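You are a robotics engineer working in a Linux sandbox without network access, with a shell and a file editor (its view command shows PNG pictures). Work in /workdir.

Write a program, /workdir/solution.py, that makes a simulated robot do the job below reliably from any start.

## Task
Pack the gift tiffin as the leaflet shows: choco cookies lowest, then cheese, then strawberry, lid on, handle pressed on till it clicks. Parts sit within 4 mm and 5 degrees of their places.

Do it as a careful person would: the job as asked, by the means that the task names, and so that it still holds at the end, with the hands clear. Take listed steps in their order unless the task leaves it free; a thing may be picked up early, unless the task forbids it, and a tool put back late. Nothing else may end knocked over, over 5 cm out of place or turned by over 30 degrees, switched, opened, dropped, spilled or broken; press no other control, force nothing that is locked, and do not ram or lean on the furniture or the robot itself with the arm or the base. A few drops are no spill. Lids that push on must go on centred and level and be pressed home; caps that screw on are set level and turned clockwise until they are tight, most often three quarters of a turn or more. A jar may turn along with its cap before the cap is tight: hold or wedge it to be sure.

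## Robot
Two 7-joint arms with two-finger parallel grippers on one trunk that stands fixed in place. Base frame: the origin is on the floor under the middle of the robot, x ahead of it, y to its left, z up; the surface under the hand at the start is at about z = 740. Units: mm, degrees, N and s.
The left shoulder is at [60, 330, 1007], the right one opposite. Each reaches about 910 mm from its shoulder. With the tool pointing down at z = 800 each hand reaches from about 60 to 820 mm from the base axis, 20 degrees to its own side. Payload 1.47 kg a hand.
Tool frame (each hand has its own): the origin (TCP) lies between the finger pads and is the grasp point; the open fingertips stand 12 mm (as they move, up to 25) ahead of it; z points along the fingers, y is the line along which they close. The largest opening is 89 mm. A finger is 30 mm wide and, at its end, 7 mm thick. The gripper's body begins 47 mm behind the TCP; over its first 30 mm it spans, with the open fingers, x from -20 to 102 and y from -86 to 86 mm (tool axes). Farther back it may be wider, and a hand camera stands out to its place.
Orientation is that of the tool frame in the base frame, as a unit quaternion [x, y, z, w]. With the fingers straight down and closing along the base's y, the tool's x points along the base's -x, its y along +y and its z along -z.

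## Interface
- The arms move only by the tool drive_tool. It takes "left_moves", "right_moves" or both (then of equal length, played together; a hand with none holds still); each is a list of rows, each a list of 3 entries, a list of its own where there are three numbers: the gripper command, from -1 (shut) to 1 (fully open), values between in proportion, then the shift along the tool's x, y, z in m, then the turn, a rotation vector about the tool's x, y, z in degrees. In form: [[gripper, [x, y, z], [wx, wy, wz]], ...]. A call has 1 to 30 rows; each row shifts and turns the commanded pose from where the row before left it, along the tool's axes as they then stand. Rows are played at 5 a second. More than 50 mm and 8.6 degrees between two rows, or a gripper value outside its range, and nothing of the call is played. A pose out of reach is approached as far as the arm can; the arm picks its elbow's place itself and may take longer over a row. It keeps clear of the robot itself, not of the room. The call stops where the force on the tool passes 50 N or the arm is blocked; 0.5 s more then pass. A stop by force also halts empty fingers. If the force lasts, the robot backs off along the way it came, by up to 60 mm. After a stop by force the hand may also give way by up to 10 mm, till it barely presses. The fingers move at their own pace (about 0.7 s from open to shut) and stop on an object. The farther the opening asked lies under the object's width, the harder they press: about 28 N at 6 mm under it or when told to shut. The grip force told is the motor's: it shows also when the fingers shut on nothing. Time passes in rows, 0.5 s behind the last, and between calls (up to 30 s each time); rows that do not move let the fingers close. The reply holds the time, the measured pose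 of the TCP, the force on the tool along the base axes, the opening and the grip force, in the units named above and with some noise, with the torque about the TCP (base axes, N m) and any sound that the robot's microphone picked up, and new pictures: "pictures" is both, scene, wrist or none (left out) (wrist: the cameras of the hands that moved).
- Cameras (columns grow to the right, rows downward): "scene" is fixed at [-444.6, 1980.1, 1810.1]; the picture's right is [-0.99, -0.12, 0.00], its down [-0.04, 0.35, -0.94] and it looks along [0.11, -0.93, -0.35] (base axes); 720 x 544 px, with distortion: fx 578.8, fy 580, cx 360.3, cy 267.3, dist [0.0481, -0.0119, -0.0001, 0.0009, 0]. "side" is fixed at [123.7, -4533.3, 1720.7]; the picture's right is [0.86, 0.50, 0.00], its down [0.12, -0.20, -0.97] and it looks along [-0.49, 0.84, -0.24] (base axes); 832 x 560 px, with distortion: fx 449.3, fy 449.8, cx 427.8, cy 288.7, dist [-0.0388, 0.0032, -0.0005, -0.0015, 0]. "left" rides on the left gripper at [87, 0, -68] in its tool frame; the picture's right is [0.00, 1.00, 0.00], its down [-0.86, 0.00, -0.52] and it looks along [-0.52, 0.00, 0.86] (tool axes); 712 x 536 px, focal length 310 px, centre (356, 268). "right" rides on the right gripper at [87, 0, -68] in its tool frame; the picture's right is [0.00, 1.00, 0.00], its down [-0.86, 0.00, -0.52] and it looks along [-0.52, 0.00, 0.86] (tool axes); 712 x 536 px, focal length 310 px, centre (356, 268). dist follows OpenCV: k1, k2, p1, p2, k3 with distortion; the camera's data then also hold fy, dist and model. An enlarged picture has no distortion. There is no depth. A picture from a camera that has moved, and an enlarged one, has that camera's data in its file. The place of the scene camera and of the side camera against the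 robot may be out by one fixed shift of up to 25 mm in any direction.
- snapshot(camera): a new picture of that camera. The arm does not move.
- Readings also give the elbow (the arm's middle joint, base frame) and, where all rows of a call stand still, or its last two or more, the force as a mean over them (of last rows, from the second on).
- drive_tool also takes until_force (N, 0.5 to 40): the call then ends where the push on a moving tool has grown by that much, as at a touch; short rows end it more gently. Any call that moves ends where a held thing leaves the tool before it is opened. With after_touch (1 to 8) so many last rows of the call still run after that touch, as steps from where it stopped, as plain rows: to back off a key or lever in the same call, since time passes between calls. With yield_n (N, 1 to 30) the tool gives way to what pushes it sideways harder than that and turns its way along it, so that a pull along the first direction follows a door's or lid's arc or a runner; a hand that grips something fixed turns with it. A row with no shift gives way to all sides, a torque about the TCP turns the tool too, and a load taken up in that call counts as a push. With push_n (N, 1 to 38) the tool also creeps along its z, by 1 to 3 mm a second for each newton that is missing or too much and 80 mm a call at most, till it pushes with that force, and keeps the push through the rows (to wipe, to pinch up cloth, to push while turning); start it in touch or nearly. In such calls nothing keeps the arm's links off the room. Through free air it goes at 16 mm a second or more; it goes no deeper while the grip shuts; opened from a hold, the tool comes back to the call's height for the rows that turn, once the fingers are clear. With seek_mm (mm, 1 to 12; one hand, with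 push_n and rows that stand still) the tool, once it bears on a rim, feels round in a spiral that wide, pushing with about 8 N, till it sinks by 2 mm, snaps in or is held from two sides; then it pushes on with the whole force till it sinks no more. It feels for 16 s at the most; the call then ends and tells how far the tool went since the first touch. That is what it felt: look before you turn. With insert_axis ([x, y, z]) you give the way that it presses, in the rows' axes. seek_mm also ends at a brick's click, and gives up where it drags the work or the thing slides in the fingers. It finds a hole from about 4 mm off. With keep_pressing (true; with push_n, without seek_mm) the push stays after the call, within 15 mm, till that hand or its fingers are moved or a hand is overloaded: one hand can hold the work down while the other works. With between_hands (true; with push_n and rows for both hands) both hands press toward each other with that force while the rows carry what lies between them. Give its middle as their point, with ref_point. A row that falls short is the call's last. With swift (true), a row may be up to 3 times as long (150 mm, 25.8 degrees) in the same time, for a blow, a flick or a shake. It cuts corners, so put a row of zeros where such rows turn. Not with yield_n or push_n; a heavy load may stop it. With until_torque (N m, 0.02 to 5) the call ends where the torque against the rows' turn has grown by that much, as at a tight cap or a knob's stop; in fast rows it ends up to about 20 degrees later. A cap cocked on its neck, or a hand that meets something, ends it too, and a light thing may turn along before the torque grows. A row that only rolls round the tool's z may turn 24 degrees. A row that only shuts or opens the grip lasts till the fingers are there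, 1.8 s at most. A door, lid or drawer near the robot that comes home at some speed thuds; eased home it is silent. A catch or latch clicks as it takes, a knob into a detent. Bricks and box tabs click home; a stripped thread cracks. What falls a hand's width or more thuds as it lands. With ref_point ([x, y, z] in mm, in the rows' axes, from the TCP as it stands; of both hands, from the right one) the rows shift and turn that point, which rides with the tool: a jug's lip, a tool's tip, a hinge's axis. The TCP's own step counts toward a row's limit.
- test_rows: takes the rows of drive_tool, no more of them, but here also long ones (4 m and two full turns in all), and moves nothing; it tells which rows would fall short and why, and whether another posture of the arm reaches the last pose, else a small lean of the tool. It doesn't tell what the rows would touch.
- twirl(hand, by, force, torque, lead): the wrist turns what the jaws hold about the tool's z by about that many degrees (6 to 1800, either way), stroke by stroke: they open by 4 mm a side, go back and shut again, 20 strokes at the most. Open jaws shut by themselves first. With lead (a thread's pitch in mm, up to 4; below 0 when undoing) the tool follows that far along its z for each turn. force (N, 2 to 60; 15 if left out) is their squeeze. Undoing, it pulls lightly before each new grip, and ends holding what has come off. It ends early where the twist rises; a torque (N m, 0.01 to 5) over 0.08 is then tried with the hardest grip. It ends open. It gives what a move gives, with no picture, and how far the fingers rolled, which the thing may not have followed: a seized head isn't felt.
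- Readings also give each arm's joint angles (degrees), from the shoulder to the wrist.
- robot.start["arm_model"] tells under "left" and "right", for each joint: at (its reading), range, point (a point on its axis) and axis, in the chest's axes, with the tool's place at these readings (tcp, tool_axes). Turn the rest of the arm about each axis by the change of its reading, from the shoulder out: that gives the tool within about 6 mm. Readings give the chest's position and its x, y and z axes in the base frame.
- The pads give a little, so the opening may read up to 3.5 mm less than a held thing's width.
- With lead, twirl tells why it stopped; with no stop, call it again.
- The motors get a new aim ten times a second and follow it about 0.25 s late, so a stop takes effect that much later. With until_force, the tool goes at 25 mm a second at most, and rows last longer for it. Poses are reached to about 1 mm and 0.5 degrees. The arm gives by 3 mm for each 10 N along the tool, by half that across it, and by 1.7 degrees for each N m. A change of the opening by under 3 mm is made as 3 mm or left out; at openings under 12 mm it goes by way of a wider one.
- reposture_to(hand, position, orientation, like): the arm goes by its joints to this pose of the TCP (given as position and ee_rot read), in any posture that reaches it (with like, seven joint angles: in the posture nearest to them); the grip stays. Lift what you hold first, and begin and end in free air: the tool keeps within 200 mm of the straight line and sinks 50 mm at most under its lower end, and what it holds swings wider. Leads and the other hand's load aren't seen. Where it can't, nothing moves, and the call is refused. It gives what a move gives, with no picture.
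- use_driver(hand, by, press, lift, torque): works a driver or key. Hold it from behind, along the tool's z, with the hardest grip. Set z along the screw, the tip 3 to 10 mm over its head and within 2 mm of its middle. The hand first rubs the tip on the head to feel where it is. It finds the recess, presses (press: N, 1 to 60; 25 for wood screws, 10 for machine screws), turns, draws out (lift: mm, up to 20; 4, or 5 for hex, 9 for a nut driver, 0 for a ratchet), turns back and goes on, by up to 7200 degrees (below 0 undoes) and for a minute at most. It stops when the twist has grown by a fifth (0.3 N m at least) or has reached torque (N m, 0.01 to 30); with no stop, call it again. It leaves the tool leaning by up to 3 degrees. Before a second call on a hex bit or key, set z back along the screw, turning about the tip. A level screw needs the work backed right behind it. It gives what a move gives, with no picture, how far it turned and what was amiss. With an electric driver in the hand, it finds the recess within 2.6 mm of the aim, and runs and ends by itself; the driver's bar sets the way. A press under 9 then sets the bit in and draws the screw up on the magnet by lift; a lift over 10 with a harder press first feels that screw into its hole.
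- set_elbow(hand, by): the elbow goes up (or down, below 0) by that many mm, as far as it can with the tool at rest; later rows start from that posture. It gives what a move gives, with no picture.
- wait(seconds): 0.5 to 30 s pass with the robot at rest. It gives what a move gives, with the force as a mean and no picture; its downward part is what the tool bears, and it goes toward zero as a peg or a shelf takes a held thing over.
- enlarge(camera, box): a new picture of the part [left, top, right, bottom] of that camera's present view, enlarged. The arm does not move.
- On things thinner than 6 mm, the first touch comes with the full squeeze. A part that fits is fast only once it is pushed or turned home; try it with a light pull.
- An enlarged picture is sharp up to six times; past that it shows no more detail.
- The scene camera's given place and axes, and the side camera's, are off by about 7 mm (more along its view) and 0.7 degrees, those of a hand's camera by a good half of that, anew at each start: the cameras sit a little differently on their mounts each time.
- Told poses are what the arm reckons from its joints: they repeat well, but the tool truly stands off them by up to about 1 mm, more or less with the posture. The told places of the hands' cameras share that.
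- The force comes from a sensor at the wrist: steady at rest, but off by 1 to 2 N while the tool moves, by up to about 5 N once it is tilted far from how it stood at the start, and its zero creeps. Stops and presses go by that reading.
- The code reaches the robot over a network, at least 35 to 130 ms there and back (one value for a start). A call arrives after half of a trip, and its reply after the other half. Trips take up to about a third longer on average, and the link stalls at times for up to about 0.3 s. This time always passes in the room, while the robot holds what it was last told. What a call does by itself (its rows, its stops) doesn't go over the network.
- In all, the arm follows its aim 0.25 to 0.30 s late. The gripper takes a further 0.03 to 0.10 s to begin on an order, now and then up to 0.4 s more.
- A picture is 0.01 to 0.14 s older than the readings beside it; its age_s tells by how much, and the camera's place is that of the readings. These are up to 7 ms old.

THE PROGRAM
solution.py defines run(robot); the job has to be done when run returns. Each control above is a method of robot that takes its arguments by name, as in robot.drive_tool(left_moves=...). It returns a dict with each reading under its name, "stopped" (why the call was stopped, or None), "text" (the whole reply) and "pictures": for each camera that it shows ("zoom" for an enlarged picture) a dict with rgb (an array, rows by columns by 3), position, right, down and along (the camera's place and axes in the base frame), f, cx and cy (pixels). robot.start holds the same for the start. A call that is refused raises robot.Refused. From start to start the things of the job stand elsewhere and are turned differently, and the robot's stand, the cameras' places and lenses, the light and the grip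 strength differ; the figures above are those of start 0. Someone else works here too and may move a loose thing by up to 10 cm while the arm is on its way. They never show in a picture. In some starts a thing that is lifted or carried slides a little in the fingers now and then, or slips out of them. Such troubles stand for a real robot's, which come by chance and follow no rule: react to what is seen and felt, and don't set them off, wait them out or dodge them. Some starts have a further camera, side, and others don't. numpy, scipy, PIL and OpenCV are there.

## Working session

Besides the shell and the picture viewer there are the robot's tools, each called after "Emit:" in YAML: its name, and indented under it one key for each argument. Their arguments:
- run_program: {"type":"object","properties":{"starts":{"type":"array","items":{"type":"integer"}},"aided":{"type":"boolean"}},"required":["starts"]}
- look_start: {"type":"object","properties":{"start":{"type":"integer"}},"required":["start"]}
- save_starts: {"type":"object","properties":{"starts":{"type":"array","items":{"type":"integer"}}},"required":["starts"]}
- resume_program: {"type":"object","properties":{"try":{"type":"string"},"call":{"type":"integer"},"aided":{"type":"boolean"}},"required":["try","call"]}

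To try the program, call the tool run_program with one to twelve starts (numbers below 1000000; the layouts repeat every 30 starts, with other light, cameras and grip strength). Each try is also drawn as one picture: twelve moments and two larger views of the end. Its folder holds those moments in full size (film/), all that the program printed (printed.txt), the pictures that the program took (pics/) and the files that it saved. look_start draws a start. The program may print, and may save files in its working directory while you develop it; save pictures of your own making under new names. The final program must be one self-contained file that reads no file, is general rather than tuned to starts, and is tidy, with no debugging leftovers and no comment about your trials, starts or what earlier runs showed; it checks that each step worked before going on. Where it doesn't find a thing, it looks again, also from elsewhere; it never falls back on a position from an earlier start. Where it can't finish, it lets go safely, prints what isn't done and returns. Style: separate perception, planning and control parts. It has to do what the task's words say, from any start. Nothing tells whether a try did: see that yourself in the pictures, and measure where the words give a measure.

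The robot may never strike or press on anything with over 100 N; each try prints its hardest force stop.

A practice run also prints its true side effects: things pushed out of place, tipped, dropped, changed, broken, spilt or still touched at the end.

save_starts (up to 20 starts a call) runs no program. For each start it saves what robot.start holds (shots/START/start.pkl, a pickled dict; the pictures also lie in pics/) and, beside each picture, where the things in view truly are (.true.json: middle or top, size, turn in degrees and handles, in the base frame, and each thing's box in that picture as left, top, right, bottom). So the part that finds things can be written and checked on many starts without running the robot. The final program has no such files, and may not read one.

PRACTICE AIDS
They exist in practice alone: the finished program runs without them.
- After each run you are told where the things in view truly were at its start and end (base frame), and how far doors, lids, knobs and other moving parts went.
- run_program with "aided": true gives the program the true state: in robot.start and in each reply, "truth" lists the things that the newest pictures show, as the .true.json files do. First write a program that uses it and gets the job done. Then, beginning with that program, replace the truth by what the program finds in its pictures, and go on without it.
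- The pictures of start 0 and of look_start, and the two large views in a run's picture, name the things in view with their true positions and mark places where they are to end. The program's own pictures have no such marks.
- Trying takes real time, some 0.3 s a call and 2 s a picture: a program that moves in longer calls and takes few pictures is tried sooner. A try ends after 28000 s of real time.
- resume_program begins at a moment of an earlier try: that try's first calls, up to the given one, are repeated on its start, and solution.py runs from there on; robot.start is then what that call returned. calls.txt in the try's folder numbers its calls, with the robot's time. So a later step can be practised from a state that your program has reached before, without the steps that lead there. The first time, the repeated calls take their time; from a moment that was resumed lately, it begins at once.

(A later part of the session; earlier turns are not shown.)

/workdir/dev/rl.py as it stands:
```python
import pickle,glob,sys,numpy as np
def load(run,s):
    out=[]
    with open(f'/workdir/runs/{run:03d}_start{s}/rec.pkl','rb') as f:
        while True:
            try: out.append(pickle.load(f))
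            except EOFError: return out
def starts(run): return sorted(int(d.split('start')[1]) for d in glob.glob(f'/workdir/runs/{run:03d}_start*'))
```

```bash
cd /workdir/dev; cat src/6_job.py; cat rec.py; cat lg.sh build.sh
```

```text
# ======================================================================================
# The job
# ======================================================================================

STEPS_PER_PART = 24
REPEATS = 3


class Packer:
    def __init__(self, robot):
        self.rig, self.scene = Rig(robot), Scene()
        self.hand = self.part = self.held = None    # who holds what, and its pose in the tool

    # ---- Getting about and looking ----------------------------------------------------

    def load(self, hand):
        if hand != self.hand:
            return np.zeros((0, 3))
        return transform(self.held, self.part.shape.points)

    def route(self, hand, goal):
        """Waypoints to a goal: up, over everything on the table, and down."""
        start = self.rig.aim[hand]
        height = max(travel_height(pose, self.load(hand)) for pose in (start, goal))
        between = track(hand, start, goal, wrist_roll(hand, start), 30)[0]
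        if any(clearance(at_height(pose, height - 45), FULL_OPENING, self.scene.leaflet) < 30
               for pose in between[1:-1]):
            height += self.scene.leaflet[:, 2].max() - TABLE - ROD_TOP
        return [drawn_in(hand, at_height(pose, max(height, pose[2, 3]))) for pose in (start, goal)] + [goal]

    def travel(self, hand, goal):
        """Takes a hand to a pose in free air, after the other hand has made way."""
        idle = other_hand(hand)
        if distance(self.rig.aim[idle], PARKED[idle]) > 20:
            self.rig.glide({idle: self.route(idle, PARKED[idle])})
        self.rig.glide({hand: self.route(hand, goal)}, 30 if hand == self.hand else 45)
        self.rig.raise_elbow(hand)

    def hover(self, hand, pose):
        return drawn_in(hand, at_height(pose, travel_height(pose, self.load(hand))))

    def look(self, hand, at=None):
        view = self.rig.look(hand, at)
        if hand == self.hand:
            view.hide(transform(view.tool, self.load(hand)))
        return view

    def look_from_side(self, points):
        """The right hand's view of points at the carrier."""
        rig, carrier = self.rig, self.scene.carrier
        if distance(rig.aim['right'], watch_post(carrier)) > 20:
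            rig.glide({'right': self.route('right', watch_post(carrier))}, 45)
        view = rig.look('right', np.vstack([points, carrier.points]))
        view.hide_boxes(rig.pose('left'), [*finger_boxes(rig.opening('left')), *BODY_BOXES])
        anchor(view, carrier)
        return view

    def survey(self):
        """Calibrates the hand cameras and finds all things."""
        rig, scene, pictures = self.rig, self.scene, []
        rig.glide({hand: [at_height(pose, max(1080, pose[2, 3]))] for hand, pose in rig.aim.items()})
        for poses in SURVEY:
            rig.glide({hand: [pose] for hand, pose in poses.items()})
            pictures += [(rig.picture(hand), hand) for hand in HANDS]
        rig.mounts, spots = calibrate([rig.view(*shot) for shot in pictures])
        for hand in HANDS:
            own = [rig.view(*shot) for shot in pictures if shot[1] == hand]
            rig.casts[hand] = colour_cast(own)
            rig.mounts[hand] = trim_mount(rig.mounts[hand], own)
        views = [rig.view(*shot) for shot in pictures]
        scene.leaflet = find_leaflet(spots)
        missing = [thing for thing in scene.on_table if not scene.locate(thing, views, anywhere=True)]
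        for thing in missing:
            if thing is not scene.rest:
                self.hunt(thing)
        scene.table = np.percentile(scene.obstacles()[:, :2], (0, 100), axis=0)

    def hunt(self, thing):
        """Looks for a thing from above its last place, then from all over the table."""
        places = LOOKOUTS if thing.pose is None else [thing.place[:2], *LOOKOUTS]
        for x, y in places:
            hand, views = 'left' if y > -60 else 'right', []
            for side in (-70, 70):
                self.travel(hand, lookout(hand, (x, y + side)))
                views.append(self.look(hand))
            self.scene.refresh(views, but=thing)
            if self.scene.locate(thing, views, anywhere=True):
                return
        raise Trouble(f'the {thing.name} could not be found')

    def sight_carrier(self):
        """Measures the carrier from above, also if it has been moved."""
        hand, carrier = self.hand or 'left', self.scene.carrier
        for _ in range(4):
            before = carrier.pose
            view = self.look_down(hand)
            if not self.scene.follow(carrier, [view]):
                self.hunt(carrier)
            elif distance(before, carrier.pose) < 10:
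                carrier.pose = measure_rods(carrier.shape, view, carrier.pose).pose
                carrier.sure = True
                return
        raise Trouble('the carrier could not be measured')

    def look_down(self, hand):
        carrier, roll = self.scene.carrier, np.clip(wrist_roll(hand, self.rig.aim[hand]), -130, 130)
        yaw = heading(carrier.place - SHOULDERS[hand]) + roll
        goal = viewpoint(hand, yaw, carrier, self.load(hand))
        if distance(goal, self.rig.aim[hand]) > 25:
            self.travel(hand, goal)
        return self.look(hand, carrier.points)

    # ---- Taking a part ----------------------------------------------------------------

    def holds(self, hand, shape):
        least, most = grip_for(shape).width
        return least < self.rig.opening(hand) < most

    def check_load(self, further_views=()):
        """Measures how the part sits in the fingers, and gives the view of what lies beyond it."""
        if not self.holds(self.hand, self.part.shape):
            raise Trouble(f'the {self.part.name} left the fingers')
        view = self.rig.look(self.hand)
        fit = measure_held(self.part.shape, [view, *further_views], self.held)
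        if fit.score < 0.8:
            raise Trouble(f'the {self.part.name} did not show in the fingers')
        self.held = fit.pose
        view.hide(transform(view.tool, self.load(self.hand)))
        return view

    def pick(self, hand, part, for_handover=False):
        """Takes a part up, unless it turns out to have been moved, so that plans must change."""
        rig, scene, grip = self.rig, self.scene, grip_for(part.shape)
        grasp = choose_grasp(hand, part, scene, for_handover)
        rig.asked[hand] = FULL_OPENING
        self.travel(hand, self.hover(hand, grasp))
        views, before = [self.look(hand)], part.pose
        scene.refresh(views, but=part)
        part.sure = scene.follow(part, views)
        planned, grasp = grasp, choose_grasp(hand, part, scene, for_handover)
        if not part.sure or grasp is None or distance(part.pose, before) > 15:
            return
        if distance(grasp, planned) > 15 or np.linalg.norm(turn_of(inverse(grasp) @ planned)) > 5:
            self.travel(hand, self.hover(hand, grasp))
        relation = inverse(part.pose) @ grasp
        rig.asked[hand], part.sure = grip.ready, False
        if rig.feel(hand, grasp @ shift(z=-75), grasp @ shift(z=-45), step=10):
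            raise Trouble(f'something was in the way of the {part.name}')
        if not scene.follow(part, [self.look(hand)]) or distance(part.pose @ relation, grasp) > 6:
            raise Trouble(f'the {part.name} had moved')
        grasp = part.pose @ relation
        if rig.feel(hand, grasp @ shift(z=-35), grasp, force=4, step=3):
            raise Trouble(f'the fingers did not get down around the {part.name}')
        rig.grip(hand, grip.hold)
        if not self.holds(hand, part.shape):
            raise Trouble(f'the fingers missed the {part.name}')
        self.hand, self.part, self.held = hand, part, inverse(relation)
        scene.on_table.remove(part)
        rig.glide({hand: [shift(z=70) @ grasp]}, 12)
        self.check_load()

    def note_released(self, tool):
        self.part.pose, self.part.sure = tool @ self.held, False
        self.scene.on_table.append(self.part)
        self.hand = None

    def let_go(self, opening):
        """Opens the fingers and draws them off the part. In a tin they have barely room for it."""
        hand, rig, shape = self.hand, self.rig, self.part.shape
        width, down = rig.opening(hand), rig.aim[hand]
        for more in (0, 0.7, -0.3, 1.4, 2.1):
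            rig.grip(hand, opening + more)
            if rig.opening(hand) > width + 1:
                caught = rig.feel(hand, down @ shift(z=-20), force=6)
                if not caught and opening < width + 5:
                    caught = came_along(shape, rig.look(hand), self.held, down @ self.held)
                if not caught:
                    self.note_released(down)
                    rig.feel(hand, down @ shift(z=-40), force=6)
                    return
                rig.feel(hand, down, step=2)
            rig.grip(hand, grip_for(shape).hold)
        raise Trouble(f'the fingers did not get free of the {self.part.name}')

    def lay_down(self, taker):
        """Sets the held part on a free spot of the table."""
        hand, rig = self.hand, self.rig
        for _ in range(3):
            pose = choose_laydown(hand, self.part, self.held, self.scene, taker)
            if distance(self.hover(hand, pose), rig.aim[hand]) < 10:
                break
            self.travel(hand, self.hover(hand, pose))
            self.scene.refresh([self.check_load()])
        self.travel(hand, self.hover(hand, pose))
        if rig.feel(hand, shift(z=70) @ pose, shift(z=8) @ pose, step=10):
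            raise Trouble(f'the spot for the {self.part.name} was not free')
        rig.feel(hand, shift(z=-3) @ pose, force=2.5, step=1)
        self.let_go(grip_for(self.part.shape).ready)

    def hand_over(self):
        """Passes the handle from the right hand to the left, which then holds it upright."""
        rig, grip = self.rig, grip_for(HANDLE)
        rig.asked['left'] = 38
        self.travel('right', plan_handover(self.held)[0])
        standoff = plan_handover(self.held)[1] @ shift(z=-70)
        rig.glide({'left': [shift(y=120) @ standoff, standoff]})
        self.check_load()
        giver, taker = plan_handover(self.held)
        rig.glide({'right': [giver], 'left': [taker @ shift(z=-50)]})
        if rig.feel('left', taker, step=4):
            raise Trouble('the left hand did not get around the handle')
        rig.grip('left', grip.hold)
        if not self.holds('left', HANDLE):
            raise Trouble('the left hand missed the handle')
        self.hand, self.held = 'left', inverse(rig.pose('left')) @ rig.pose('right') @ self.held
        self.held[1, 3] = 0
        rig.grip('right', grip.release)
        rig.glide({'right': [giver @ shift(z=-90)]}, 15)
        rig.glide({'right': [shift(y=-120) @ rig.aim['right'], PARKED['right']]})
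        rig.glide({'left': [HANDOVER @ hand_pose((0, 0, 20), 0)]}, 20)

    def fetch(self, part):
        """Picks a part with a hand that can bring it further, else with any that can take it."""
        scene = self.scene
        if not scene.carrier.sure:
            self.sight_carrier()
        if part.shape is HANDLE and choose_grasp('right', part, scene, True) is not None:
            self.pick('right', part, True)
            return
        options = {hand: choose_grasp(hand, part, scene) for hand in HANDS}
        holds = {hand: inverse(grasp) @ part.pose for hand, grasp in options.items() if grasp is not None}
        if not holds:
            part.sure = False
            raise Trouble(f'no hand could get at the {part.name}')
        self.pick(min(holds, key=lambda hand: choose_seating(hand, part, holds[hand], scene) is None), part)

    def bring_further(self):
        if choose_seating(self.hand, self.part, self.held, self.scene) is not None:
            self.seat()
        elif self.part.shape is not HANDLE:
            self.lay_down('left')
        elif self.hand == 'right' and suits_handover(self.held):
            self.hand_over()
        else:
            self.lay_down('right')

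    # ---- Seating a part ---------------------------------------------------------------

    def line_up(self):
        """Brings the held part right above its seat, and gives the hand's pose at the seat."""
        hand, part, rig, scene = self.hand, self.part, self.rig, self.scene
        carrier, is_handle = scene.carrier, part.shape is HANDLE
        for _ in range(6):
            if not carrier.sure:
                self.sight_carrier()
            pose = choose_seating(hand, part, self.held, scene)
            if pose is None:
                raise Trouble(f'the {part.name} could not be seated as held')
            above = at_height(pose, TABLE + ROD_TOP + 15 - (self.load(hand) @ pose[2, :3]).min())
            if is_handle:
                above = broadside(above, scene)
            if distance(above, rig.aim[hand]) > 30:
                self.travel(hand, self.hover(hand, above))
            rig.glide({hand: [above]}, 10)
            side_views = [self.look_from_side(transform(above, self.load(hand)))] if is_handle else []
            fit = fit_shape(carrier.shape, [self.check_load(side_views)], carrier.pose)
            carrier.sure = fit.in_sight < 0.15 or (fit.main > 0.4 and distance(fit.pose, carrier.pose) < 4)
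            goal = nearest_turned(seatings(part, self.held, scene), pose)
            if carrier.sure and distance(goal, pose) < 4 and tilt_of(inverse(goal) @ pose) < 3:
                return goal
        raise Trouble('the carrier could not be lined up with')

    def lower(self, pose, stages, slack, force=4):
        """Goes down to a seat in stages of (height above it, step); it must be met within slack."""
        hand, rig, trim = self.hand, self.rig, np.zeros(2)
        rig.glide({hand: [at_height(pose, rig.aim[hand][2, 3] - 3)]}, 5)
        self.scene.carrier.sure = False
        for height, step in stages:
            if rig.feel(hand, shift(*trim, height) @ pose, force=force, step=step):
                break
            trim = np.clip(trim + (pose - rig.pose(hand))[:2, 3], -1.2, 1.2)
        else:
            raise Trouble(f'the {self.part.name} met no seat')
        gap = rig.pose(hand)[2, 3] - pose[2, 3]
        if slack < gap < 15 and self.part.shape is not HANDLE:
            before = self.held
            self.check_load()
            gap -= (self.held - before)[2, 3]
        if gap > slack:
            raise Trouble(f'the {self.part.name} stopped {gap:.0f} mm above the seat')

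    def seat(self):
        hand, part, rig = self.hand, self.part, self.rig
        pose = self.line_up()
        if part.shape is TIN:
            tips = TABLE + ROD_TOP - self.scene.seat_of(part)[2, 3] - EAR_TOP
            self.lower(pose, [(tips + 22, 5), (tips + 12, 3), (tips - 2, 1.5), (8, 5), (-6, 1)], 3)
        elif part.shape is LID:
            self.lower(pose, [(22, 5), (10, 3), (-6, 1)], LID_PLUG + 2)
            rig.press(hand, 39)
            part.pressed = True
        elif part.shape is HANDLE:
            rig.clicks = 0
            self.lower(pose, [(SOCKET_DEPTH + 7, 2), (SOCKET_DEPTH + 2, 2), (-6, 1)], 7, 7)
            rig.press(hand, 18)
            part.pressed = rig.clicks > 0
            if not part.pressed and distance(rig.pose(hand), pose) > 7:
                raise Trouble('the handle missed the rods')
        else:
            self.lower(pose, [(34, 5), (22, 4), (8, 4), (-7, 0.8)], 5)
        self.let_go(grip_for(part.shape).release)

    def touch_top(self, part):
        """Sets the shut fingers of the left hand on the top of a part in the carrier."""
        rig, top = self.rig, choose_touch(part, self.scene)
        rig.asked['left'], part.sure = 0, False
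        self.travel('left', at_height(top, TABLE + ROD_TOP + 100))
        if (rig.feel('left', shift(z=8) @ top)
                or not rig.feel('left', shift(z=-7) @ top, force=2.5, step=0.6)):
            raise Trouble(f'the fingers missed the top of the {part.name}')

    def push_home(self, part):
        """Pushes on the lid or the handle from above, harder than a grip on it could."""
        rig = self.rig
        self.touch_top(part)
        rig.press('left', 43)
        rig.glide({'left': [shift(z=30) @ rig.aim['left']]}, 5)
        part.pressed = part.shape is LID or rig.clicks > 0
        if not part.pressed:
            raise Trouble('the handle did not click')

    def nudge(self, part):
        """Drags cookies to the middle of their tin with a light touch."""
        rig, way = self.rig, (self.scene.seat_of(part) - part.pose)[:2, 3]
        self.touch_top(part)
        touch = rig.aim['left']
        rig.glide({'left': [shift(z=-2) @ touch, shift(*way, -2) @ touch, shift(*way, 3) @ touch]}, 1)
        rig.glide({'left': [self.hover('left', rig.aim['left'])]}, 10)

    # ---- Checking and carrying on -----------------------------------------------------

    def find(self, part):
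        """Sees where a part has got to: first at its seat if it was near it, then elsewhere."""
        home = self.scene.seat_of(part)
        if np.linalg.norm(part.place[:2] - home[:2, 3]) < 30:
            view = self.look_down('left')
            views = [view, self.look_from_side(part.points)] if part.shape is HANDLE else [view]
            fit = best_fit(part.shape, views, [home], (5, 5, 1, 1, 1, 5), hops=8)
            part.sure = fit.good
            if fit.good:
                part.pose = fit.pose
        if not part.sure:
            self.hunt(part)
            part.sure = True

    def recover(self, part):
        """Draws the hands up out of the work after a mishap."""
        rig, release = self.rig, grip_for(part.shape).release
        rig.act('wait', seconds=0.5)
        if self.hand and not self.holds(self.hand, part.shape):
            self.note_released(rig.pose(self.hand))
        for hand in HANDS:
            if hand != self.hand and rig.asked[hand] < release:
                rig.grip(hand, release)
            clear = self.hover(hand, rig.aim[hand])
            if clear[2, 3] > rig.aim[hand][2, 3] + 5:
                rig.glide({hand: [clear]}, 10)

    def advance(self, part):
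        """Takes the next step with a part; tells whether it was seen to be home."""
        scene, push_fit = self.scene, part.shape in (LID, HANDLE)
        if self.hand:
            self.bring_further()
        elif not part.sure:
            self.find(part)
        elif is_seated(part, scene) and (part.pressed or not push_fit):
            scene.note_packed(part)
        elif push_fit and is_seated(part, scene, 7):
            self.push_home(part)
        elif part in scene.cookies and is_seated(part, scene, 20):
            self.nudge(part)
        else:
            self.fetch(part)
        return part not in scene.on_table and not self.hand

    def install(self, part):
        """Works on a part, step by step, till it is seen in its seat."""
        mishaps, upset = [], False
        for _ in range(STEPS_PER_PART):
            try:
                if upset:
                    self.recover(part)
                    upset = False
                if self.advance(part):
                    return
            except Trouble as trouble:
                upset = True
                mishaps.append(str(trouble))
                if mishaps.count(str(trouble)) > REPEATS:
                    raise
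        raise Trouble(f'the {part.name} could not be put in place')

    def stand_clear(self):
        """Sets down what is still held and takes both hands out of the way."""
        if self.part:
            with suppress(Trouble):
                self.recover(self.part)
        for _ in range(REPEATS):
            with suppress(Trouble):
                if self.hand:
                    self.lay_down(self.hand)
        for hand in ('right', 'left'):
            with suppress(Trouble):
                self.rig.glide({hand: self.route(hand, PARKED[hand])})

    def pack(self):
        scene = self.scene
        to_do = [*itertools.chain(*zip(scene.tins, scene.cookies)), scene.lid, scene.handle]
        try:
            self.survey()
            while to_do:
                self.install(to_do[0])
                to_do.pop(0)
            print('The tiffin is packed and its handle has clicked.')
        except Trouble as trouble:
            print(f'Not packed: {", ".join(part.name for part in to_do)}. Stopped as {trouble}.')
        self.stand_clear()


def run(robot):
    Packer(robot).pack()


# ---- practice recorder (development builds only) ----
import pickle as _pickle, time as _time, traceback as _tb, sys as _sys
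np.set_printoptions(suppress=True, precision=1, linewidth=200)
_log = open('log.txt', 'w', buffering=1)
def _p(*a): print(*a, file=_log)
class _Rec:
    n = 0; truth = None; rig = None
    def __init__(s, r):
        s.r, s.start, s.Refused = r, r.start, r.Refused
        s.f = open('rec.pkl', 'wb'); _pickle.dump(('start', {}, r.start), s.f)
    def __getattr__(s, name):
        def call(**k):
            _Rec.n += 1
            try: rep = getattr(s.r, name)(**k)
            except s.Refused as e:
                _pickle.dump((name, k, 'REFUSED ' + str(e)), s.f); _p('!', _Rec.n, name, 'REFUSED', e); raise
            _pickle.dump((name, k, rep), s.f); s.f.flush()
            if rep.get('truth'): _Rec.truth = rep['truth'] + [t for t in _Rec.truth or [] if t['name'] not in [u['name'] for u in rep['truth']]]
            if 'left_position' in rep:
                heard = [l for l in rep['text'].splitlines() if l.startswith('heard')]
                st = rep['stopped'] or ''; st = 'TOUCH' if 'as was asked' in st else 'LEFT-TOOL' if 'left the tool' in st else st[:120]
                for h in HANDS:
                    if h + '_moves' in k or k.get('hand') == h or (name == 'wait' and h == 'left'):
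                        e = inverse(_Rec.rig.aim[h]) @ make_pose(rep[h + '_position'], Rotation.from_quat(rep[h + '_ee_rot']).as_rotvec(degrees=True))
                        _p('!' if heard or st not in ('', 'TOUCH') else '+' if st or name != 'drive_tool' else '.', '%d t%.0f %s %s n%d' % (_Rec.n, rep['time'], name[:5], h[0], len(k.get(h + '_moves', []))), np.array(rep[h + '_position']), 'e', rep[h + '_position'] - _Rec.rig.aim[h][:3, 3], '%.1f' % np.linalg.norm(turn_of(e)), 'F', np.array(rep[h + '_wrist_force']), 'w', rep[h + '_grip_width'], rep[h + '_gripper_force'], st, *heard, '| q', np.round(rep[h + '_joint angles']).astype(int), 'el', round(rep[h + '_elbow'][2]))
            return rep
        return call
_ri = Rig.__init__
def _init(self, r): _ri(self, r); _Rec.rig = self
Rig.__init__ = _init
_N = {FRAME: 'frame', TIN: 'enamel tin', LIDDED_STACK: 'frame', **dict.fromkeys(STACKS, 'frame'), LID: 'lid', HANDLE: 'carrying', REST: 'rest', **{v: k for k, v in COOKIES.items()}}
def _terr(S, pose):
    ts = [t for t in _Rec.truth or [] if _N.get(S, '?') in t['name']]
    if not ts: return ''
    c = transform(pose, np.array([0, 0, {HANDLE: -24.5, FRAME: 80.5, TIN: 22.5, LIDDED_STACK: 80.5, **dict.fromkeys(STACKS, 80.5), LID: 16.5}.get(S, 14)]))
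    t = min(ts, key=lambda t: np.linalg.norm(c - t['centre']))
    dy = (heading(pose[:3, 0]) - t['yaw'] + 90) % 180 - 90 if S in (TIN, LIDDED_STACK, *STACKS, FRAME, HANDLE, REST) else 0
    return 'ERR %s yaw %.1f tilt %.1f/%d' % (c - t['centre'], dy, tilt_of(pose), t['tilt'])
def _draw(view, shape, pose, name):
    im = view.rgb.copy()
    p, a, o, t, seen, g = trace_edges(view, placed(pose, shape.outline), 1.2)
    for u, tt, ss in zip(view.project(p), t, seen & ~shape.hidden_from(transform(inverse(pose), view.eye))):
        if ss: cv2.circle(im, tuple((u * 16).astype(int)), 18, (255, 0, 0) if tt > 0.5 else (0, 0, 255), -1, cv2.LINE_AA, 4)
    cv2.imwrite(f'o{_Rec.n:03d}_{name}.jpg', im[..., ::-1])
_fs = lambda f: '%.2f %.2f vis %.2f hue %.2f' % (f.main, f.details, f.in_sight, f.hue_error)
_fit = fit_shape
def fit_shape(shape, views, guess, *a, **k):
    f = _fit(shape, views, guess, *a, **k); who = _sys._getframe(1).f_code.co_name
    if who not in ('best_fit', '<genexpr>', 'find_shape', 'refresh', 'find_toppled', 'trim_mount', 'measure_held'):
        _p('+', _Rec.n, 'fit', who, _N.get(shape), _fs(f), 'moved', (f.pose - guess)[:3, 3], _terr(FRAME if who == 'measure_rods' else shape, f.pose)); _draw(views[0], shape, f.pose, who)
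    return f
_bf = best_fit
def best_fit(shape, views, guesses, *a, **k):
    f = _bf(shape, views, guesses, *a, **k); who = _sys._getframe(1).f_code.co_name
    if who not in ('measure_held', 'find_shape', 'find_toppled'):
        _p('+', _Rec.n, 'best', who, _N.get(shape), _fs(f), 'moved', (f.pose - guesses[0])[:3, 3], 'tilt %.1f' % tilt_of(f.pose), _terr(shape, f.pose)); _draw(views[0], shape, f.pose, who)
    return f
_mh = measure_held
def measure_held(shape, views, expected, *a, **k):
    f = _mh(shape, views, expected, *a, **k); dl = shift(z=-14) @ f.pose @ inverse(expected) @ shift(z=14); P = views[0].tool @ f.pose
    _p('!' if np.abs(dl[:3, 3]).max() > 2.5 or np.abs(turn_of(dl)).max() > 3.5 or f.score < 1.2 else '+', _Rec.n, 'held', _N[shape], _fs(f), 'slid', dl[:3, 3], turn_of(dl), _terr(shape, P))
    for i, v in enumerate(views): _draw(v, shape, P, 'held%d' % i)
    return f
_ca = came_along
def came_along(shape, view, held, left_at):
    r = _ca(shape, view, held, left_at)
    _p('!' if r else '+', _Rec.n, 'came_along', r, *[_fs(_fit(shape, [view], pose, (1, 1, 1, 0, 0, 0), reach=2)) for pose in (view.tool @ held, left_at)]); return r
_loc = Scene.locate
def _locate(self, thing, views, *a, **k):
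    b = thing.pose; r = _loc(self, thing, views, *a, **k)
    _p('!' if (b is not None or not r) and (r or _sys._getframe(1).f_code.co_name not in ('hunt', 'refresh')) else '.', _Rec.n, 'locate', thing.name, r, _sys._getframe(1).f_code.co_name, *([thing.place, 'moved %.0f' % distance(b, thing.pose) if b is not None else '', _terr(thing.shape, thing.pose)] if r else []))
    if b is not None: _draw(views[0], thing.shape, thing.pose, 'locate')
    return r
Scene.locate = _locate
def _wrap(n):
    f = getattr(Packer, n)
    def g(self, *a, **k):
        _p('>' if n in ('pick', 'seat', 'hand_over', 'recover') else '!', _Rec.n, n, *[x.name if isinstance(x, Thing) else x for x in a if isinstance(x, (str, Thing, bool))])
        return f(self, *a, **k)
    setattr(Packer, n, g)
for _n in ('pick', 'hunt', 'lay_down', 'hand_over', 'seat', 'recover', 'nudge', 'set_upright', 'push_home'):
    if hasattr(Packer, _n): _wrap(_n)
def _ti(self, *a): _p('!', _Rec.n, 'TROUBLE', *a); Exception.__init__(self, *a)
Trouble.__init__ = _ti
_run = run
def run(robot):
    t = _time.process_time()
    try: _run(_Rec(robot))
    except Exception: _p('!', _tb.format_exc()); print(_tb.format_exc().splitlines()[-1][-90:])
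    _pickle.dump(_Rec.rig.mounts, open('mounts.pkl', 'wb'))
    print('cpu', round(_time.process_time() - t))
#!/bin/bash
# lg.sh RUN START [classes] [from] [to]
for d in /workdir/runs/$(printf %03d $1)_start$2; do echo "== $(basename $d)"; awk -v c="${3:-!}" -v a=${4:-0} -v b=${5:-99999} 'index(c,$1)&&length($1)==1&&$2+0>=a&&$2+0<=b' $d/log.txt | sed 's/| q.*//; s/  */ /g; s/\[ /[/g; s/ \]/]/g' | cut -c1-200; done
#!/bin/bash
cd /workdir/dev; cat src/[0-9]_*.py "$@" > /workdir/solution.py; python -c "import sys; sys.path.insert(0,'/workdir'); import solution"; wc -l /workdir/solution.py
```

```bash
cd /workdir/dev; ./lg.sh 17 55 '!>+.' 255 330 | grep -v "heard: snap $" | cut -c1-170 | head -120; ls /workdir/runs/017_start55 | tail -40; cat /workdir/runs/017_start55/printed.txt
```

```text
== 017_start55
. 255 t519 drive l n3 [572.7 252.7 908.4] e [6. -0.6 19.1] 1.3 F [0.8 -0.4 25.5] w 20.9 27.4 
. 256 t520 drive l n3 [572.9 252.4 907.7] e [5.9 -0.8 20.4] 1.2 F [-1.9 0.7 27.9] w 20.9 28.0 
. 257 t521 drive l n3 [572.8 252.5 907.5] e [6.6 -0.9 22.2] 1.4 F [-1.8 0.1 31.3] w 20.9 27.7 
. 258 t522 drive l n3 [572.8 252.4 907.5] e [7.3 -1.1 24.2] 1.5 F [-1. 0.4 32.4] w 20.9 27.6 
. 259 t524 drive l n3 [572.8 252.4 907.5] e [7.7 -1.2 26.2] 1.5 F [-2.4 0.7 35.6] w 20.9 28.4 
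. 260 t525 drive l n3 [572.8 252.5 907.4] e [8.6 -1.4 27.3] 1.7 F [-1.6 -0.1 38.] w 20.9 28.5 
. 261 t528 drive l n12 [572.8 252.5 907.7] e [0. 0. 0.3] 0.5 F [-0.1 -0.5 2.7] w 20.9 28.0 
. 262 t529 drive l n4 [572.3 252.5 906.9] e [-0.5 -0. -0.6] 0.3 F [-0.3 -0.4 0.1] w 34.3 0.1 
. 263 t531 drive l n7 [571.9 252.3 927.] e [-0.1 -0.3 -0.5] 0.2 F [-0.3 -0.5 -0.1] w 34.3 0.0 
. 264 t533 drive l n7 [571.5 252.6 946.6] e [0.3 -0.2 -0.9] 0.3 F [-0.4 -0.5 0.] w 34.3 0.0 
. 265 t535 drive l n7 [539.4 309.1 1055.8] e [-0.5 0.2 -0.3] 0.2 F [-0.5 -0.5 -0.1] w 34.3 0.0 
+ 266 best find lid 0.99 0.96 vis 1.00 hue 0.03 moved [0.3 -0.7 0.7] tilt 0.3 ERR [-1.2 -0.8 0.2] yaw 0.0 tilt 0.3/0
+ 267 fit follow frame 0.97 0.84 vis 1.00 hue 0.04 moved [0.1 -0.7 0.] ERR [-0.3 -0.7 0.5] yaw -1.2 tilt 0.0/0
+ 267 fit measure_rods None 0.93 0.93 vis 1.00 hue 0.15 moved [-0.1 0.3 0.] ERR [-0.4 -0.4 0.5] yaw -1.5 tilt 0.0/0
> 267 pick right handle True
. 268 t538 drive l n12 [379.6 559.5 1099.] e [-0.4 -0.5 -1.] 0.1 F [-0.4 -0.5 -0.1] w 34.3 0.0 
. 269 t542 drive r n15 [678.9 -187.2 985.5] e [-0.2 0.4 0.5] 0.2 F [-0.3 0.1 0.6] w 88.8 0.1 
+ 270 fit follow carrying 0.89 0.83 vis 1.00 hue 0.04 moved [0.1 0.7 0.2] ERR [-1.9 0.2 -1.] yaw -0.6 tilt 80.3/80
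. 271 t550 drive r n20 [723.3 -180.1 823.3] e [-0.2 0.6 0.1] 0.3 F [0. -0.4 0.6] w 30.0 0.1 
+ 272 fit follow carrying 0.77 0.91 vis 1.00 hue 0.22 moved [0.4 -0.1 0.1] ERR [-1.3 0.1 -0.9] yaw -0.8 tilt 80.2/80
. 273 t554 drive r n18 [718.6 -177.3 778.8] e [0.1 0.7 -0.1] 0.4 F [-0.3 -0.1 0.4] w 30.0 0.0 
. 274 t556 drive r n4 [718.6 -177.2 778.7] e [0.1 0.8 -0.2] 0.4 F [0.1 -0.3 0.4] w 17.5 27.9 
. 275 t558 drive r n8 [718.8 -178. 850.] e [0.3 0. 1.1] 0.1 F [0. -0.2 0.2] w 17.5 28.0 
+ 276 held carrying 0.96 0.89 vis 0.30 hue 0.41 slid [0.7 0.3 -1.8] [0.2 0.8 -0.3] ERR [-0.4 -0.3 0.5] yaw -0.4 tilt 80.4/80
> 276 hand_over
! 277 t563 drive r n30 [502.5 -122.2 1010.9] e [92.6 -33.6 -13.7] 66.7 F [-0.5 -0.7 0.7] w 0.0 22.8 LEFT-TOOL heard: thud 
! 277 TROUBLE stopped in row 21 (right hand): the held thing left the tool; the commanded pose is now the measured one
> 277 recover handle
+ 278 t564 wait l n0 [379.3 559.8 1099.1] e [-0.6 -0.1 -0.6] 0.1 F [-0.5 -0.5 -0.1] w 34.3 0.1 
. 279 t566 drive r n4 [502.3 -122.2 1010.7] e [-0.2 0. -0.2] 0.0 F [-0.6 -0.6 0.3] w 30.0 0.0 
! 279 hunt handle
. 280 t570 drive r n14 [468.5 -221.6 1047.2] e [-0. 0.4 -0.] 0.3 F [-0.8 -1. 0.6] w 30.0 0.0 
+ 281 t571 set_e r n0 [468.6 -221.8 1047.] e [0.1 0.1 -0.2] 0.2 F [-0.5 -0.6 0.2] w 30.0 0.0 
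. 283 t573 drive r n7 [472.3 -91.5 1047.2] e [-0.2 0.1 -0.] 0.3 F [-0.5 -0.8 0.5] w 30.0 0.2 
! 284 locate handle True hunt [537.7 -52.9 787.] moved 218 ERR [18.9 -3.2 28.6] yaw 0.4 tilt 126.6/0
> 284 pick right handle True
. 285 t580 drive r n11 [545.5 -23.8 985.1] e [0.3 0.1 0.1] 0.1 F [0. -0.4 0.5] w 88.3 0.0 
+ 286 fit follow carrying 0.92 0.19 vis 1.00 hue 0.03 moved [-2.8 -3.2 0.1] ERR [16.1 -6.2 28.6] yaw 0.6 tilt 126.6/0
! 286 locate handle True follow [533.4 -61.3 779.] moved 12 ERR [19. -13.7 4.4] yaw 0.7 tilt 86.2/0
. 287 t583 drive r n6 [541.7 -29.9 985.1] e [0.3 -0.1 0.1] 0.2 F [-0.1 -0.4 0.8] w 88.3 0.0 
. 288 t590 drive r n18 [544.4 -20.5 835.9] e [0.5 -0.4 0.5] 0.4 F [0.3 -0.4 0.7] w 30.5 0.1 
+ 289 fit follow carrying 0.51 0.26 vis 1.00 hue 0.42 moved [0.9 1.4 -0.] ERR [19.8 -12.7 4.3] yaw -0.1 tilt 86.1/0
! 289 locate handle False follow
! 289 TROUBLE the handle had moved
> 289 recover handle
+ 290 t592 wait l n0 [379.3 559.8 1099.1] e [-0.6 -0.1 -0.6] 0.1 F [-0.4 -0.5 -0.3] w 34.3 0.1 
. 291 t596 drive r n17 [544.2 -20. 985.] e [0.3 0.1 0.] 0.3 F [0.1 -0.2 1.] w 30.5 0.0 
! 291 hunt handle
. 292 t599 drive r n13 [496.7 -146.3 1047.2] e [-0.4 0.3 -0.] 0.0 F [-0.2 -1. 0.6] w 30.5 0.1 
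. 294 t601 drive r n7 [501.2 -13.9 1047.5] e [-0.2 0.3 0.3] 0.1 F [-0.4 -0.6 0.5] w 30.5 0.0 
! 295 locate handle True hunt [536.7 -51.6 784.4] moved 12 ERR [-20.7 8.5 -2.3] yaw 0.3 tilt 56.0/0
> 295 pick right handle True
. 296 t608 drive r n10 [544. -25.3 985.] e [0.3 -0.3 0.] 0.1 F [-0.1 -0.7 0.8] w 88.8 0.1 
+ 297 fit follow carrying 0.93 0.20 vis 1.00 hue 0.03 moved [-1.2 -2.4 -0.] ERR [-21.8 6.3 -2.4] yaw -0.4 tilt 55.9/0
! 297 locate handle True follow [534.2 -59. 780.7] moved 9 ERR [19.6 -9.4 13.6] yaw 0.5 tilt 103.9/0
. 298 t611 drive r n7 [542. -26.9 985.5] e [-0.5 0.2 0.5] 0.1 F [-0.2 -0.5 0.4] w 88.8 0.1 
. 299 t618 drive r n18 [545.8 -15.7 835.5] e [0.5 0.2 -0.1] 0.2 F [0.1 -0.6 1.] w 30.0 0.1 
+ 300 fit follow carrying 0.50 0.26 vis 1.00 hue 0.49 moved [0.9 -0.8 -0.] ERR [20.4 -10.9 13.6] yaw -1.0 tilt 103.9/0
! 300 locate handle True follow [646.9 -101.2 760.8] moved 122 ERR [131.5 -56.2 -15.5] yaw -6.2 tilt 82.4/0
! 300 TROUBLE the handle had moved
> 300 recover handle
+ 301 t620 wait l n0 [379.3 559.8 1099.1] e [-0.6 -0.1 -0.6] 0.1 F [-0.5 -0.4 -0.3] w 34.3 0.0 
. 302 t624 drive r n17 [545.1 -16.5 984.8] e [-0.2 -0.6 -0.2] 0.1 F [0.2 -0.2 0.4] w 30.0 0.0 
! 302 hunt handle
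. 303 t627 drive r n14 [608.9 -182.3 1046.9] e [-0. -0.8 -0.3] 0.3 F [-0.4 -0.9 0.7] w 30.0 0.1 
. 305 t629 drive r n7 [612.2 -48.8 1047.6] e [0.3 0.2 0.4] 0.3 F [-0.3 -0.9 0.4] w 30.0 0.0 
! 306 locate handle True hunt [533.3 -53.3 789.4] moved 127 ERR [18.7 2.4 23.6] yaw 10.9 tilt 106.9/0
> 306 pick right handle True
. 307 t637 drive r n14 [536.1 -19.4 984.9] e [0.3 -0.6 -0.1] 0.2 F [0.4 -0.4 0.6] w 88.8 0.2 
+ 308 fit follow carrying 0.29 0.16 vis 1.00 hue 0.04 moved [-0.3 1.7 0.] ERR [18.5 3.7 23.6] yaw 9.7 tilt 106.9/0
! 308 locate handle True follow [535.2 -64.9 780.6] moved 15 ERR [-25. -3.6 15.] yaw -0.6 tilt 107.5/0
. 309 t640 drive r n7 [543.6 -34.7 984.9] e [-0.1 -0.2 -0.1] 0.3 F [0. -0.3 0.2] w 88.8 0.1 
. 310 t646 drive r n18 [545.6 -27.6 839.5] e [0.1 0.4 -0.5] 0.2 F [-0.1 -0.5 0.5] w 29.5 0.0 
+ 311 fit follow carrying 0.66 0.23 vis 1.00 hue 0.31 moved [-2. -1.3 0.1] ERR [-27. -4.8 15.1] yaw -0.7 tilt 107.6/0
! 311 locate handle False follow
! 311 TROUBLE the handle had moved
> 311 recover handle
+ 312 t648 wait l n0 [379.3 559.8 1099.1] e [-0.6 -0.1 -0.6] 0.1 F [-0.4 -0.4 -0.2] w 34.3 0.1 
. 313 t652 drive r n17 [545.2 -27.1 985.1] e [-0.3 0.9 0.1] 0.2 F [0. -0.5 0.4] w 29.5 0.1 
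! 313 hunt handle
. 314 t655 drive r n12 [499.2 -148.6 1047.1] e [0.4 1.3 -0.1] 0.1 F [-0.6 -0.6 -0.1] w 29.5 0.1 
. 316 t657 drive r n7 [503.2 -16.5 1047.] e [0.2 1.1 -0.2] 0.2 F [-0.6 -0.8 0.4] w 29.5 0.1 
! 317 locate handle True hunt [535.8 -54.9 791.6] moved 15 ERR [-25.9 5.2 19.8] yaw 1.2 tilt 92.9/0
> 317 pick right handle True
. 318 t664 drive r n12 [544. -23.2 984.6] e [0.5 0.3 -0.4] 0.1 F [0.1 -0.6 0.3] w 88.3 0.1 
+ 319 fit follow carrying 0.85 0.20 vis 1.00 hue 0.04 moved [-1.1 -1.8 -0.] ERR [-26.8 4.1 19.8] yaw -0.6 tilt 92.9/0
! 319 locate handle True follow [533. -63.4 776.3] moved 18 ERR [16.9 -17.4 -4.1] yaw 0.6 tilt 72.4/0
> 319 pick right handle True
. 320 t666 drive r n5 [541.2 -30.9 985.5] e [-0.1 -0.1 0.5] 0.2 F [0.1 -0.4 0.7] w 88.8 0.0 
+ 321 fit follow carrying 0.96 0.25 vis 1.00 hue 0.03 moved [0.2 0. 0.1] ERR [17.1 -17.4 -4.] yaw 0.5 tilt 72.5/0
! 321 locate handle True follow [532.9 -64.3 781.8] moved 6 ERR [-26.7 -4.7 18.7] yaw 0.2 tilt 113.9/0
. 322 t669 drive r n7 [540.2 -37.1 984.7] e [-0.1 -0.6 -0.3] 0.2 F [-0.2 -0.6 0.4] w 88.8 0.0 
. 323 t676 drive r n16 [540.1 -37.3 847.6] e [-0. -0.2 1.] 0.2 F [0.1 -0.3 0.4] w 29.5 0.0 
+ 324 fit follow carrying 0.75 0.28 vis 1.00 hue 0.11 moved [1.7 1.5 -0.] ERR [-25.1 -3.3 18.7] yaw 0.5 tilt 113.9/0
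! 324 locate handle False follow
! 324 TROUBLE the handle had moved
> 324 recover handle
+ 325 t678 wait l n0 [379.3 559.8 1099.1] e [-0.6 -0.1 -0.6] 0.1 F [-0.2 -0.6 -0.3] w 34.3 0.1 
. 326 t682 drive r n16 [540.2 -37.5 985.9] e [0.1 -0.4 0.9] 0.2 F [0.1 -0.7 0.3] w 29.5 0.1 
. 327 t688 drive r n27 [400.7 -540.1 1081.3] e [0.7 -0.1 1.3] 0.1 F [-0.5 -0.9 0.3] w 29.5 0.1 
. 328 t689 drive l n5 [379.3 559.8 1099.1] e [-0.7 -0.2 -0.9] 0.1 F [-0.5 -0.4 -0.4] w 38.4 0.1 
o217_follow.jpg
o219_follow.jpg
o229_locate.jpg
o231_follow.jpg
o233_follow.jpg
o237_held0.jpg
o240_held0.jpg
o240_line_up.jpg
o266_find.jpg
o267_follow.jpg
o267_measure_rods.jpg
o270_follow.jpg
o272_follow.jpg
o276_held0.jpg
o284_locate.jpg
o286_follow.jpg
o286_locate.jpg
o289_follow.jpg
o289_locate.jpg
o295_locate.jpg
o297_follow.jpg
o297_locate.jpg
o300_follow.jpg
o300_locate.jpg
o306_locate.jpg
o308_follow.jpg
o308_locate.jpg
o311_follow.jpg
o311_locate.jpg
o317_locate.jpg
o319_follow.jpg
o319_locate.jpg
o321_follow.jpg
o321_locate.jpg
o324_follow.jpg
o324_locate.jpg
pics
printed.txt
rec.pkl
solution.py
Not packed: handle. Stopped as the handle had moved.
cpu 58
```

```bash
cd /workdir/dev; ./lg.sh 17 60 '!>+' 0 90 | cut -c1-170 | head -90; cat lib.py ed.py; ls /workdir/runs/017_start60
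```

```text
== 017_start60
+ 19 fit follow frame 0.80 0.90 vis 1.00 hue 0.02 moved [-0.3 -0. 0.] ERR [-0.9 -2.2 0.5] yaw -0.5 tilt 0.0/0
+ 19 fit measure_rods None 0.90 0.90 vis 1.00 hue 0.02 moved [-0. -0. 0.] ERR [-0.9 -2.3 0.5] yaw -0.5 tilt 0.0/0
> 19 pick left tin
+ 21 fit follow enamel tin 0.72 0.77 vis 1.00 hue 0.00 moved [-1.2 3. 0.] ERR [-1.5 0.7 0.5] yaw 0.0 tilt 0.0/0
+ 23 fit follow enamel tin 0.56 0.82 vis 0.87 hue 0.01 moved [-0.2 2.1 0.] ERR [-1.7 2.8 0.5] yaw -0.0 tilt 0.0/0
+ 27 held enamel tin 0.74 0.88 vis 0.62 hue 0.01 slid [-1.7 0. -2.] [0. -0.7 -0.8] ERR [0.1 2.6 2.5] yaw -1.0 tilt 0.8/0
> 27 seat
! 30 held enamel tin 0.72 0.91 vis 0.65 hue 0.03 slid [-0.1 -0. 7.] [0.2 -1.6 -1.1] ERR [-4. -0.6 1.9] yaw -0.5 tilt 1.5/1
+ 30 fit line_up frame 0.67 0.89 vis 0.66 hue 0.01 moved [-0.4 -0.7 -0.] ERR [-1.3 -3. 0.5] yaw 0.4 tilt 0.0/0
+ 32 held enamel tin 0.72 0.90 vis 0.65 hue 0.02 slid [-0. -0. -0.] [0. 0. 0.] ERR [-4.9 -0.3 1.5] yaw -0.5 tilt 0.0/2
+ 32 fit line_up frame 0.71 0.90 vis 0.65 hue 0.01 moved [-0.6 -0.4 0.] ERR [-1.5 -2.7 0.5] yaw 0.4 tilt 0.0/0
+ 36 t78 drive l n12 [354.1 104.2 918.4] e [-0.5 -0.2 11.8] 0.5 F [0.4 -0.3 -1.2] w 5.0 27.2 TOUCH 
! 36 TROUBLE the tin stopped 127 mm above the seat
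> 36 recover tin
+ 37 t79 wait l n0 [354.1 104.1 918.8] e [0. -0.1 0.4] 0.6 F [0.2 0.2 -0.9] w 5.0 26.6 
> 38 seat
+ 40 fit follow frame 0.79 0.85 vis 1.00 hue 0.01 moved [2.3 -0.6 0.] ERR [-0.6 -1.9 -0.5] yaw 0.2 tilt 0.0/0
+ 40 fit measure_rods None 0.82 0.82 vis 1.00 hue 0.32 moved [-0. -0.1 0.] ERR [-0.6 -2. -0.5] yaw 0.3 tilt 0.0/0
! 43 held enamel tin 0.72 0.91 vis 0.65 hue 0.02 slid [-0.1 -0. 4.5] [0.2 -0. 0.4] ERR [-4.4 -0.2 1.] yaw -0.1 tilt 0.6/2
+ 43 fit line_up frame 0.70 0.89 vis 0.62 hue 0.03 moved [-1.3 -0.6 0.] ERR [-1.9 -2.6 -0.5] yaw 1.1 tilt 0.0/0
+ 45 held enamel tin 0.72 0.91 vis 0.65 hue 0.02 slid [0. -0. 0.] [0. -0. -0.] ERR [-4.7 0. 1.4] yaw -0.6 tilt 0.0/3
+ 45 fit line_up frame 0.70 0.91 vis 0.62 hue 0.02 moved [-1.2 -0.3 -0.] ERR [-1.8 -2.4 -0.5] yaw 1.3 tilt 0.0/0
+ 49 t97 drive l n12 [356.3 103.8 924.4] e [-0.6 -0.2 13.2] 0.4 F [0. -0.2 -1.1] w 5.0 26.5 TOUCH 
! 49 TROUBLE the tin stopped 128 mm above the seat
> 49 recover tin
+ 50 t98 wait l n0 [356.4 103.9 924.3] e [0.1 0.1 -0.1] 0.0 F [0. -0.1 -1.2] w 5.0 27.1 
> 51 seat
+ 53 fit follow frame 0.79 0.83 vis 1.00 hue 0.01 moved [1.7 -0.5 0.] ERR [0.1 -2.5 -0.5] yaw -0.3 tilt 0.0/0
+ 53 fit measure_rods None 0.80 0.80 vis 1.00 hue 0.31 moved [-0.1 -0.1 0.] ERR [0.1 -2.7 -0.5] yaw -0.2 tilt 0.0/0
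+ 56 held enamel tin 0.71 0.91 vis 0.65 hue 0.02 slid [-0. -0. -0.2] [0. -0.2 0.] ERR [-3.9 -0.4 0.8] yaw -0.2 tilt 0.5/2
+ 56 fit line_up frame 0.69 0.89 vis 0.62 hue 0.02 moved [-1.4 -0.1 0.] ERR [-1.3 -2.7 -0.5] yaw 0.8 tilt 0.0/0
+ 62 t123 drive l n17 [359.4 102.5 799.3] e [1.2 -0.5 9.3] 0.3 F [0. 0.3 -0.1] w 5.0 27.1 TOUCH 
+ 63 held enamel tin 0.78 0.87 vis 0.65 hue 0.01 slid [-0.2 -0. -0.5] [0. 0.1 0.3] ERR [-4.7 -0.2 1.4] yaw -0.4 tilt 0.3/2
! 63 TROUBLE the tin stopped 4 mm above the seat
> 63 recover tin
+ 64 t124 wait l n0 [359.5 102.5 799.4] e [0.1 -0. 0.1] 0.1 F [-0.1 0.3 -0.6] w 5.0 27.4 
> 65 seat
+ 67 fit follow frame 0.80 0.85 vis 1.00 hue 0.01 moved [3.3 -1. 0.] ERR [-0.6 -1.7 -0.5] yaw 0.1 tilt 0.0/0
+ 67 fit measure_rods None 0.83 0.83 vis 1.00 hue 0.32 moved [-0.1 -0.2 -0.] ERR [-0.7 -1.8 -0.5] yaw 0.1 tilt 0.0/0
+ 70 held enamel tin 0.72 0.90 vis 0.65 hue 0.02 slid [0.1 -0. 0.5] [0. -0.1 -0.2] ERR [-4. -0.3 1.1] yaw -0.8 tilt 0.7/2
+ 70 fit line_up frame 0.72 0.92 vis 0.62 hue 0.02 moved [-1.3 -0.3 0.] ERR [-2. -2.1 -0.5] yaw 1.1 tilt 0.0/0
+ 76 t152 drive l n17 [364. 101.8 799.9] e [2.7 -0.3 9.9] 0.4 F [0. 0.2 0.4] w 5.0 26.6 TOUCH 
+ 77 held enamel tin 0.76 0.87 vis 0.65 hue 0.02 slid [-0.1 -0. -0.5] [0. -0.1 0.1] ERR [-4.5 -0.3 1.5] yaw -0.8 tilt 0.7/2
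! 77 TROUBLE the tin stopped 4 mm above the seat
> 77 recover tin
+ 78 t153 wait l n0 [364.1 101.7 800.] e [0.1 -0.1 0.1] 0.0 F [-0.2 0.5 0.1] w 5.0 27.2 
! 79 t156 drive l n20 [364.2 101.8 898.1] e [0.2 0. -76.9] 0.2 F [-0.1 0.1 0.] w 0.0 22.1 LEFT-TOOL 
! 79 TROUBLE stopped in row 11 (left hand): the held thing left the tool; the commanded pose is now the measured one
> 79 recover tin
+ 80 t157 wait l n0 [364.2 101.8 898.1] e [-0. -0. 0.] 0.1 F [0. 0.3 0.1] w 0.0 22.7 
+ 84 best find enamel tin 0.95 0.89 vis 1.00 hue 0.03 moved [5.6 -1.2 4.1] tilt 0.8 ERR [0.1 -2.3 3.6] yaw -0.4 tilt 0.8/0
+ 85 fit follow frame 0.18 0.65 vis 1.00 hue 0.20 moved [0.4 -3.2 -0.] ERR [-5.3 -3. -0.5] yaw -0.2 tilt 0.0/0
! 85 locate carrier False follow
! 85 hunt carrier
! 89 locate tin True refresh [558.5 492.3 740.] moved 5 ERR [0.5 4.3 0.5] yaw 0.4 tilt 0.0/0
! 89 locate carrier True hunt [362.8 144. 740.] moved 4 ERR [-2.2 -1. -0.5] yaw 0.6 tilt 0.0/0
import glob
exec(''.join(open(f).read() for f in sorted(glob.glob('/workdir/dev/src/[0-9]_*.py'))))
from common import *
from rl import *
from kin import Kin
def sub(f,a,b):
    f='/workdir/dev/'+({'1':'src/1_geometry.py','2':'src/2_shapes.py','3':'src/3_perception.py','4':'src/4_planning.py','5':'src/5_control.py','6':'src/6_job.py'}.get(f,f))
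    s=open(f).read(); assert s.count(a)==1,(f,a,s.count(a)); open(f,'w').write(s.replace(a,b))
def between(f,a,b,new):
    f='/workdir/dev/'+({'1':'src/1_geometry.py','2':'src/2_shapes.py','3':'src/3_perception.py','4':'src/4_planning.py','5':'src/5_control.py','6':'src/6_job.py'}.get(f,f))
    s=open(f).read(); assert s.count(a)==1,(f,a,s.count(a)); i=s.index(a); j=s.index(b,i+1) if b else len(s); open(f,'w').write(s[:i]+new+s[j:])
calls.txt
film
film.png
log.txt
mounts.pkl
o019_follow.jpg
o019_measure_rods.jpg
o021_follow.jpg
o023_follow.jpg
o027_held0.jpg
o030_held0.jpg
o030_line_up.jpg
o032_held0.jpg
o032_line_up.jpg
o040_follow.jpg
o040_measure_rods.jpg
o043_held0.jpg
o043_line_up.jpg
o045_held0.jpg
o045_line_up.jpg
o053_follow.jpg
o053_measure_rods.jpg
o056_held0.jpg
o056_line_up.jpg
o063_held0.jpg
o067_follow.jpg
o067_measure_rods.jpg
o070_held0.jpg
o070_line_up.jpg
o077_held0.jpg
o084_find.jpg
o085_follow.jpg
o085_locate.jpg
o089_locate.jpg
o091_follow.jpg
o091_locate.jpg
o095_locate.jpg
o097_follow.jpg
o097_locate.jpg
o101_locate.jpg
o103_follow.jpg
o103_locate.jpg
o107_locate.jpg
o110_follow.jpg
o110_locate.jpg
o114_locate.jpg
o116_follow.jpg
o116_locate.jpg
o120_locate.jpg
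o122_follow.jpg
o122_locate.jpg
o126_locate.jpg
o128_follow.jpg
o128_locate.jpg
o132_locate.jpg
o136_locate.jpg
o139_follow.jpg
o139_locate.jpg
o143_locate.jpg
o145_follow.jpg
o145_locate.jpg
o149_locate.jpg
o151_follow.jpg
o151_locate.jpg
o155_locate.jpg
o157_follow.jpg
o157_locate.jpg
o161_locate.jpg
o164_follow.jpg
o164_locate.jpg
o168_locate.jpg
o170_follow.jpg
o170_locate.jpg
o174_locate.jpg
o176_follow.jpg
o176_locate.jpg
o180_locate.jpg
o184_locate.jpg
o186_follow.jpg
o186_locate.jpg
o190_locate.jpg
pics
printed.txt
rec.pkl
solution.py
```

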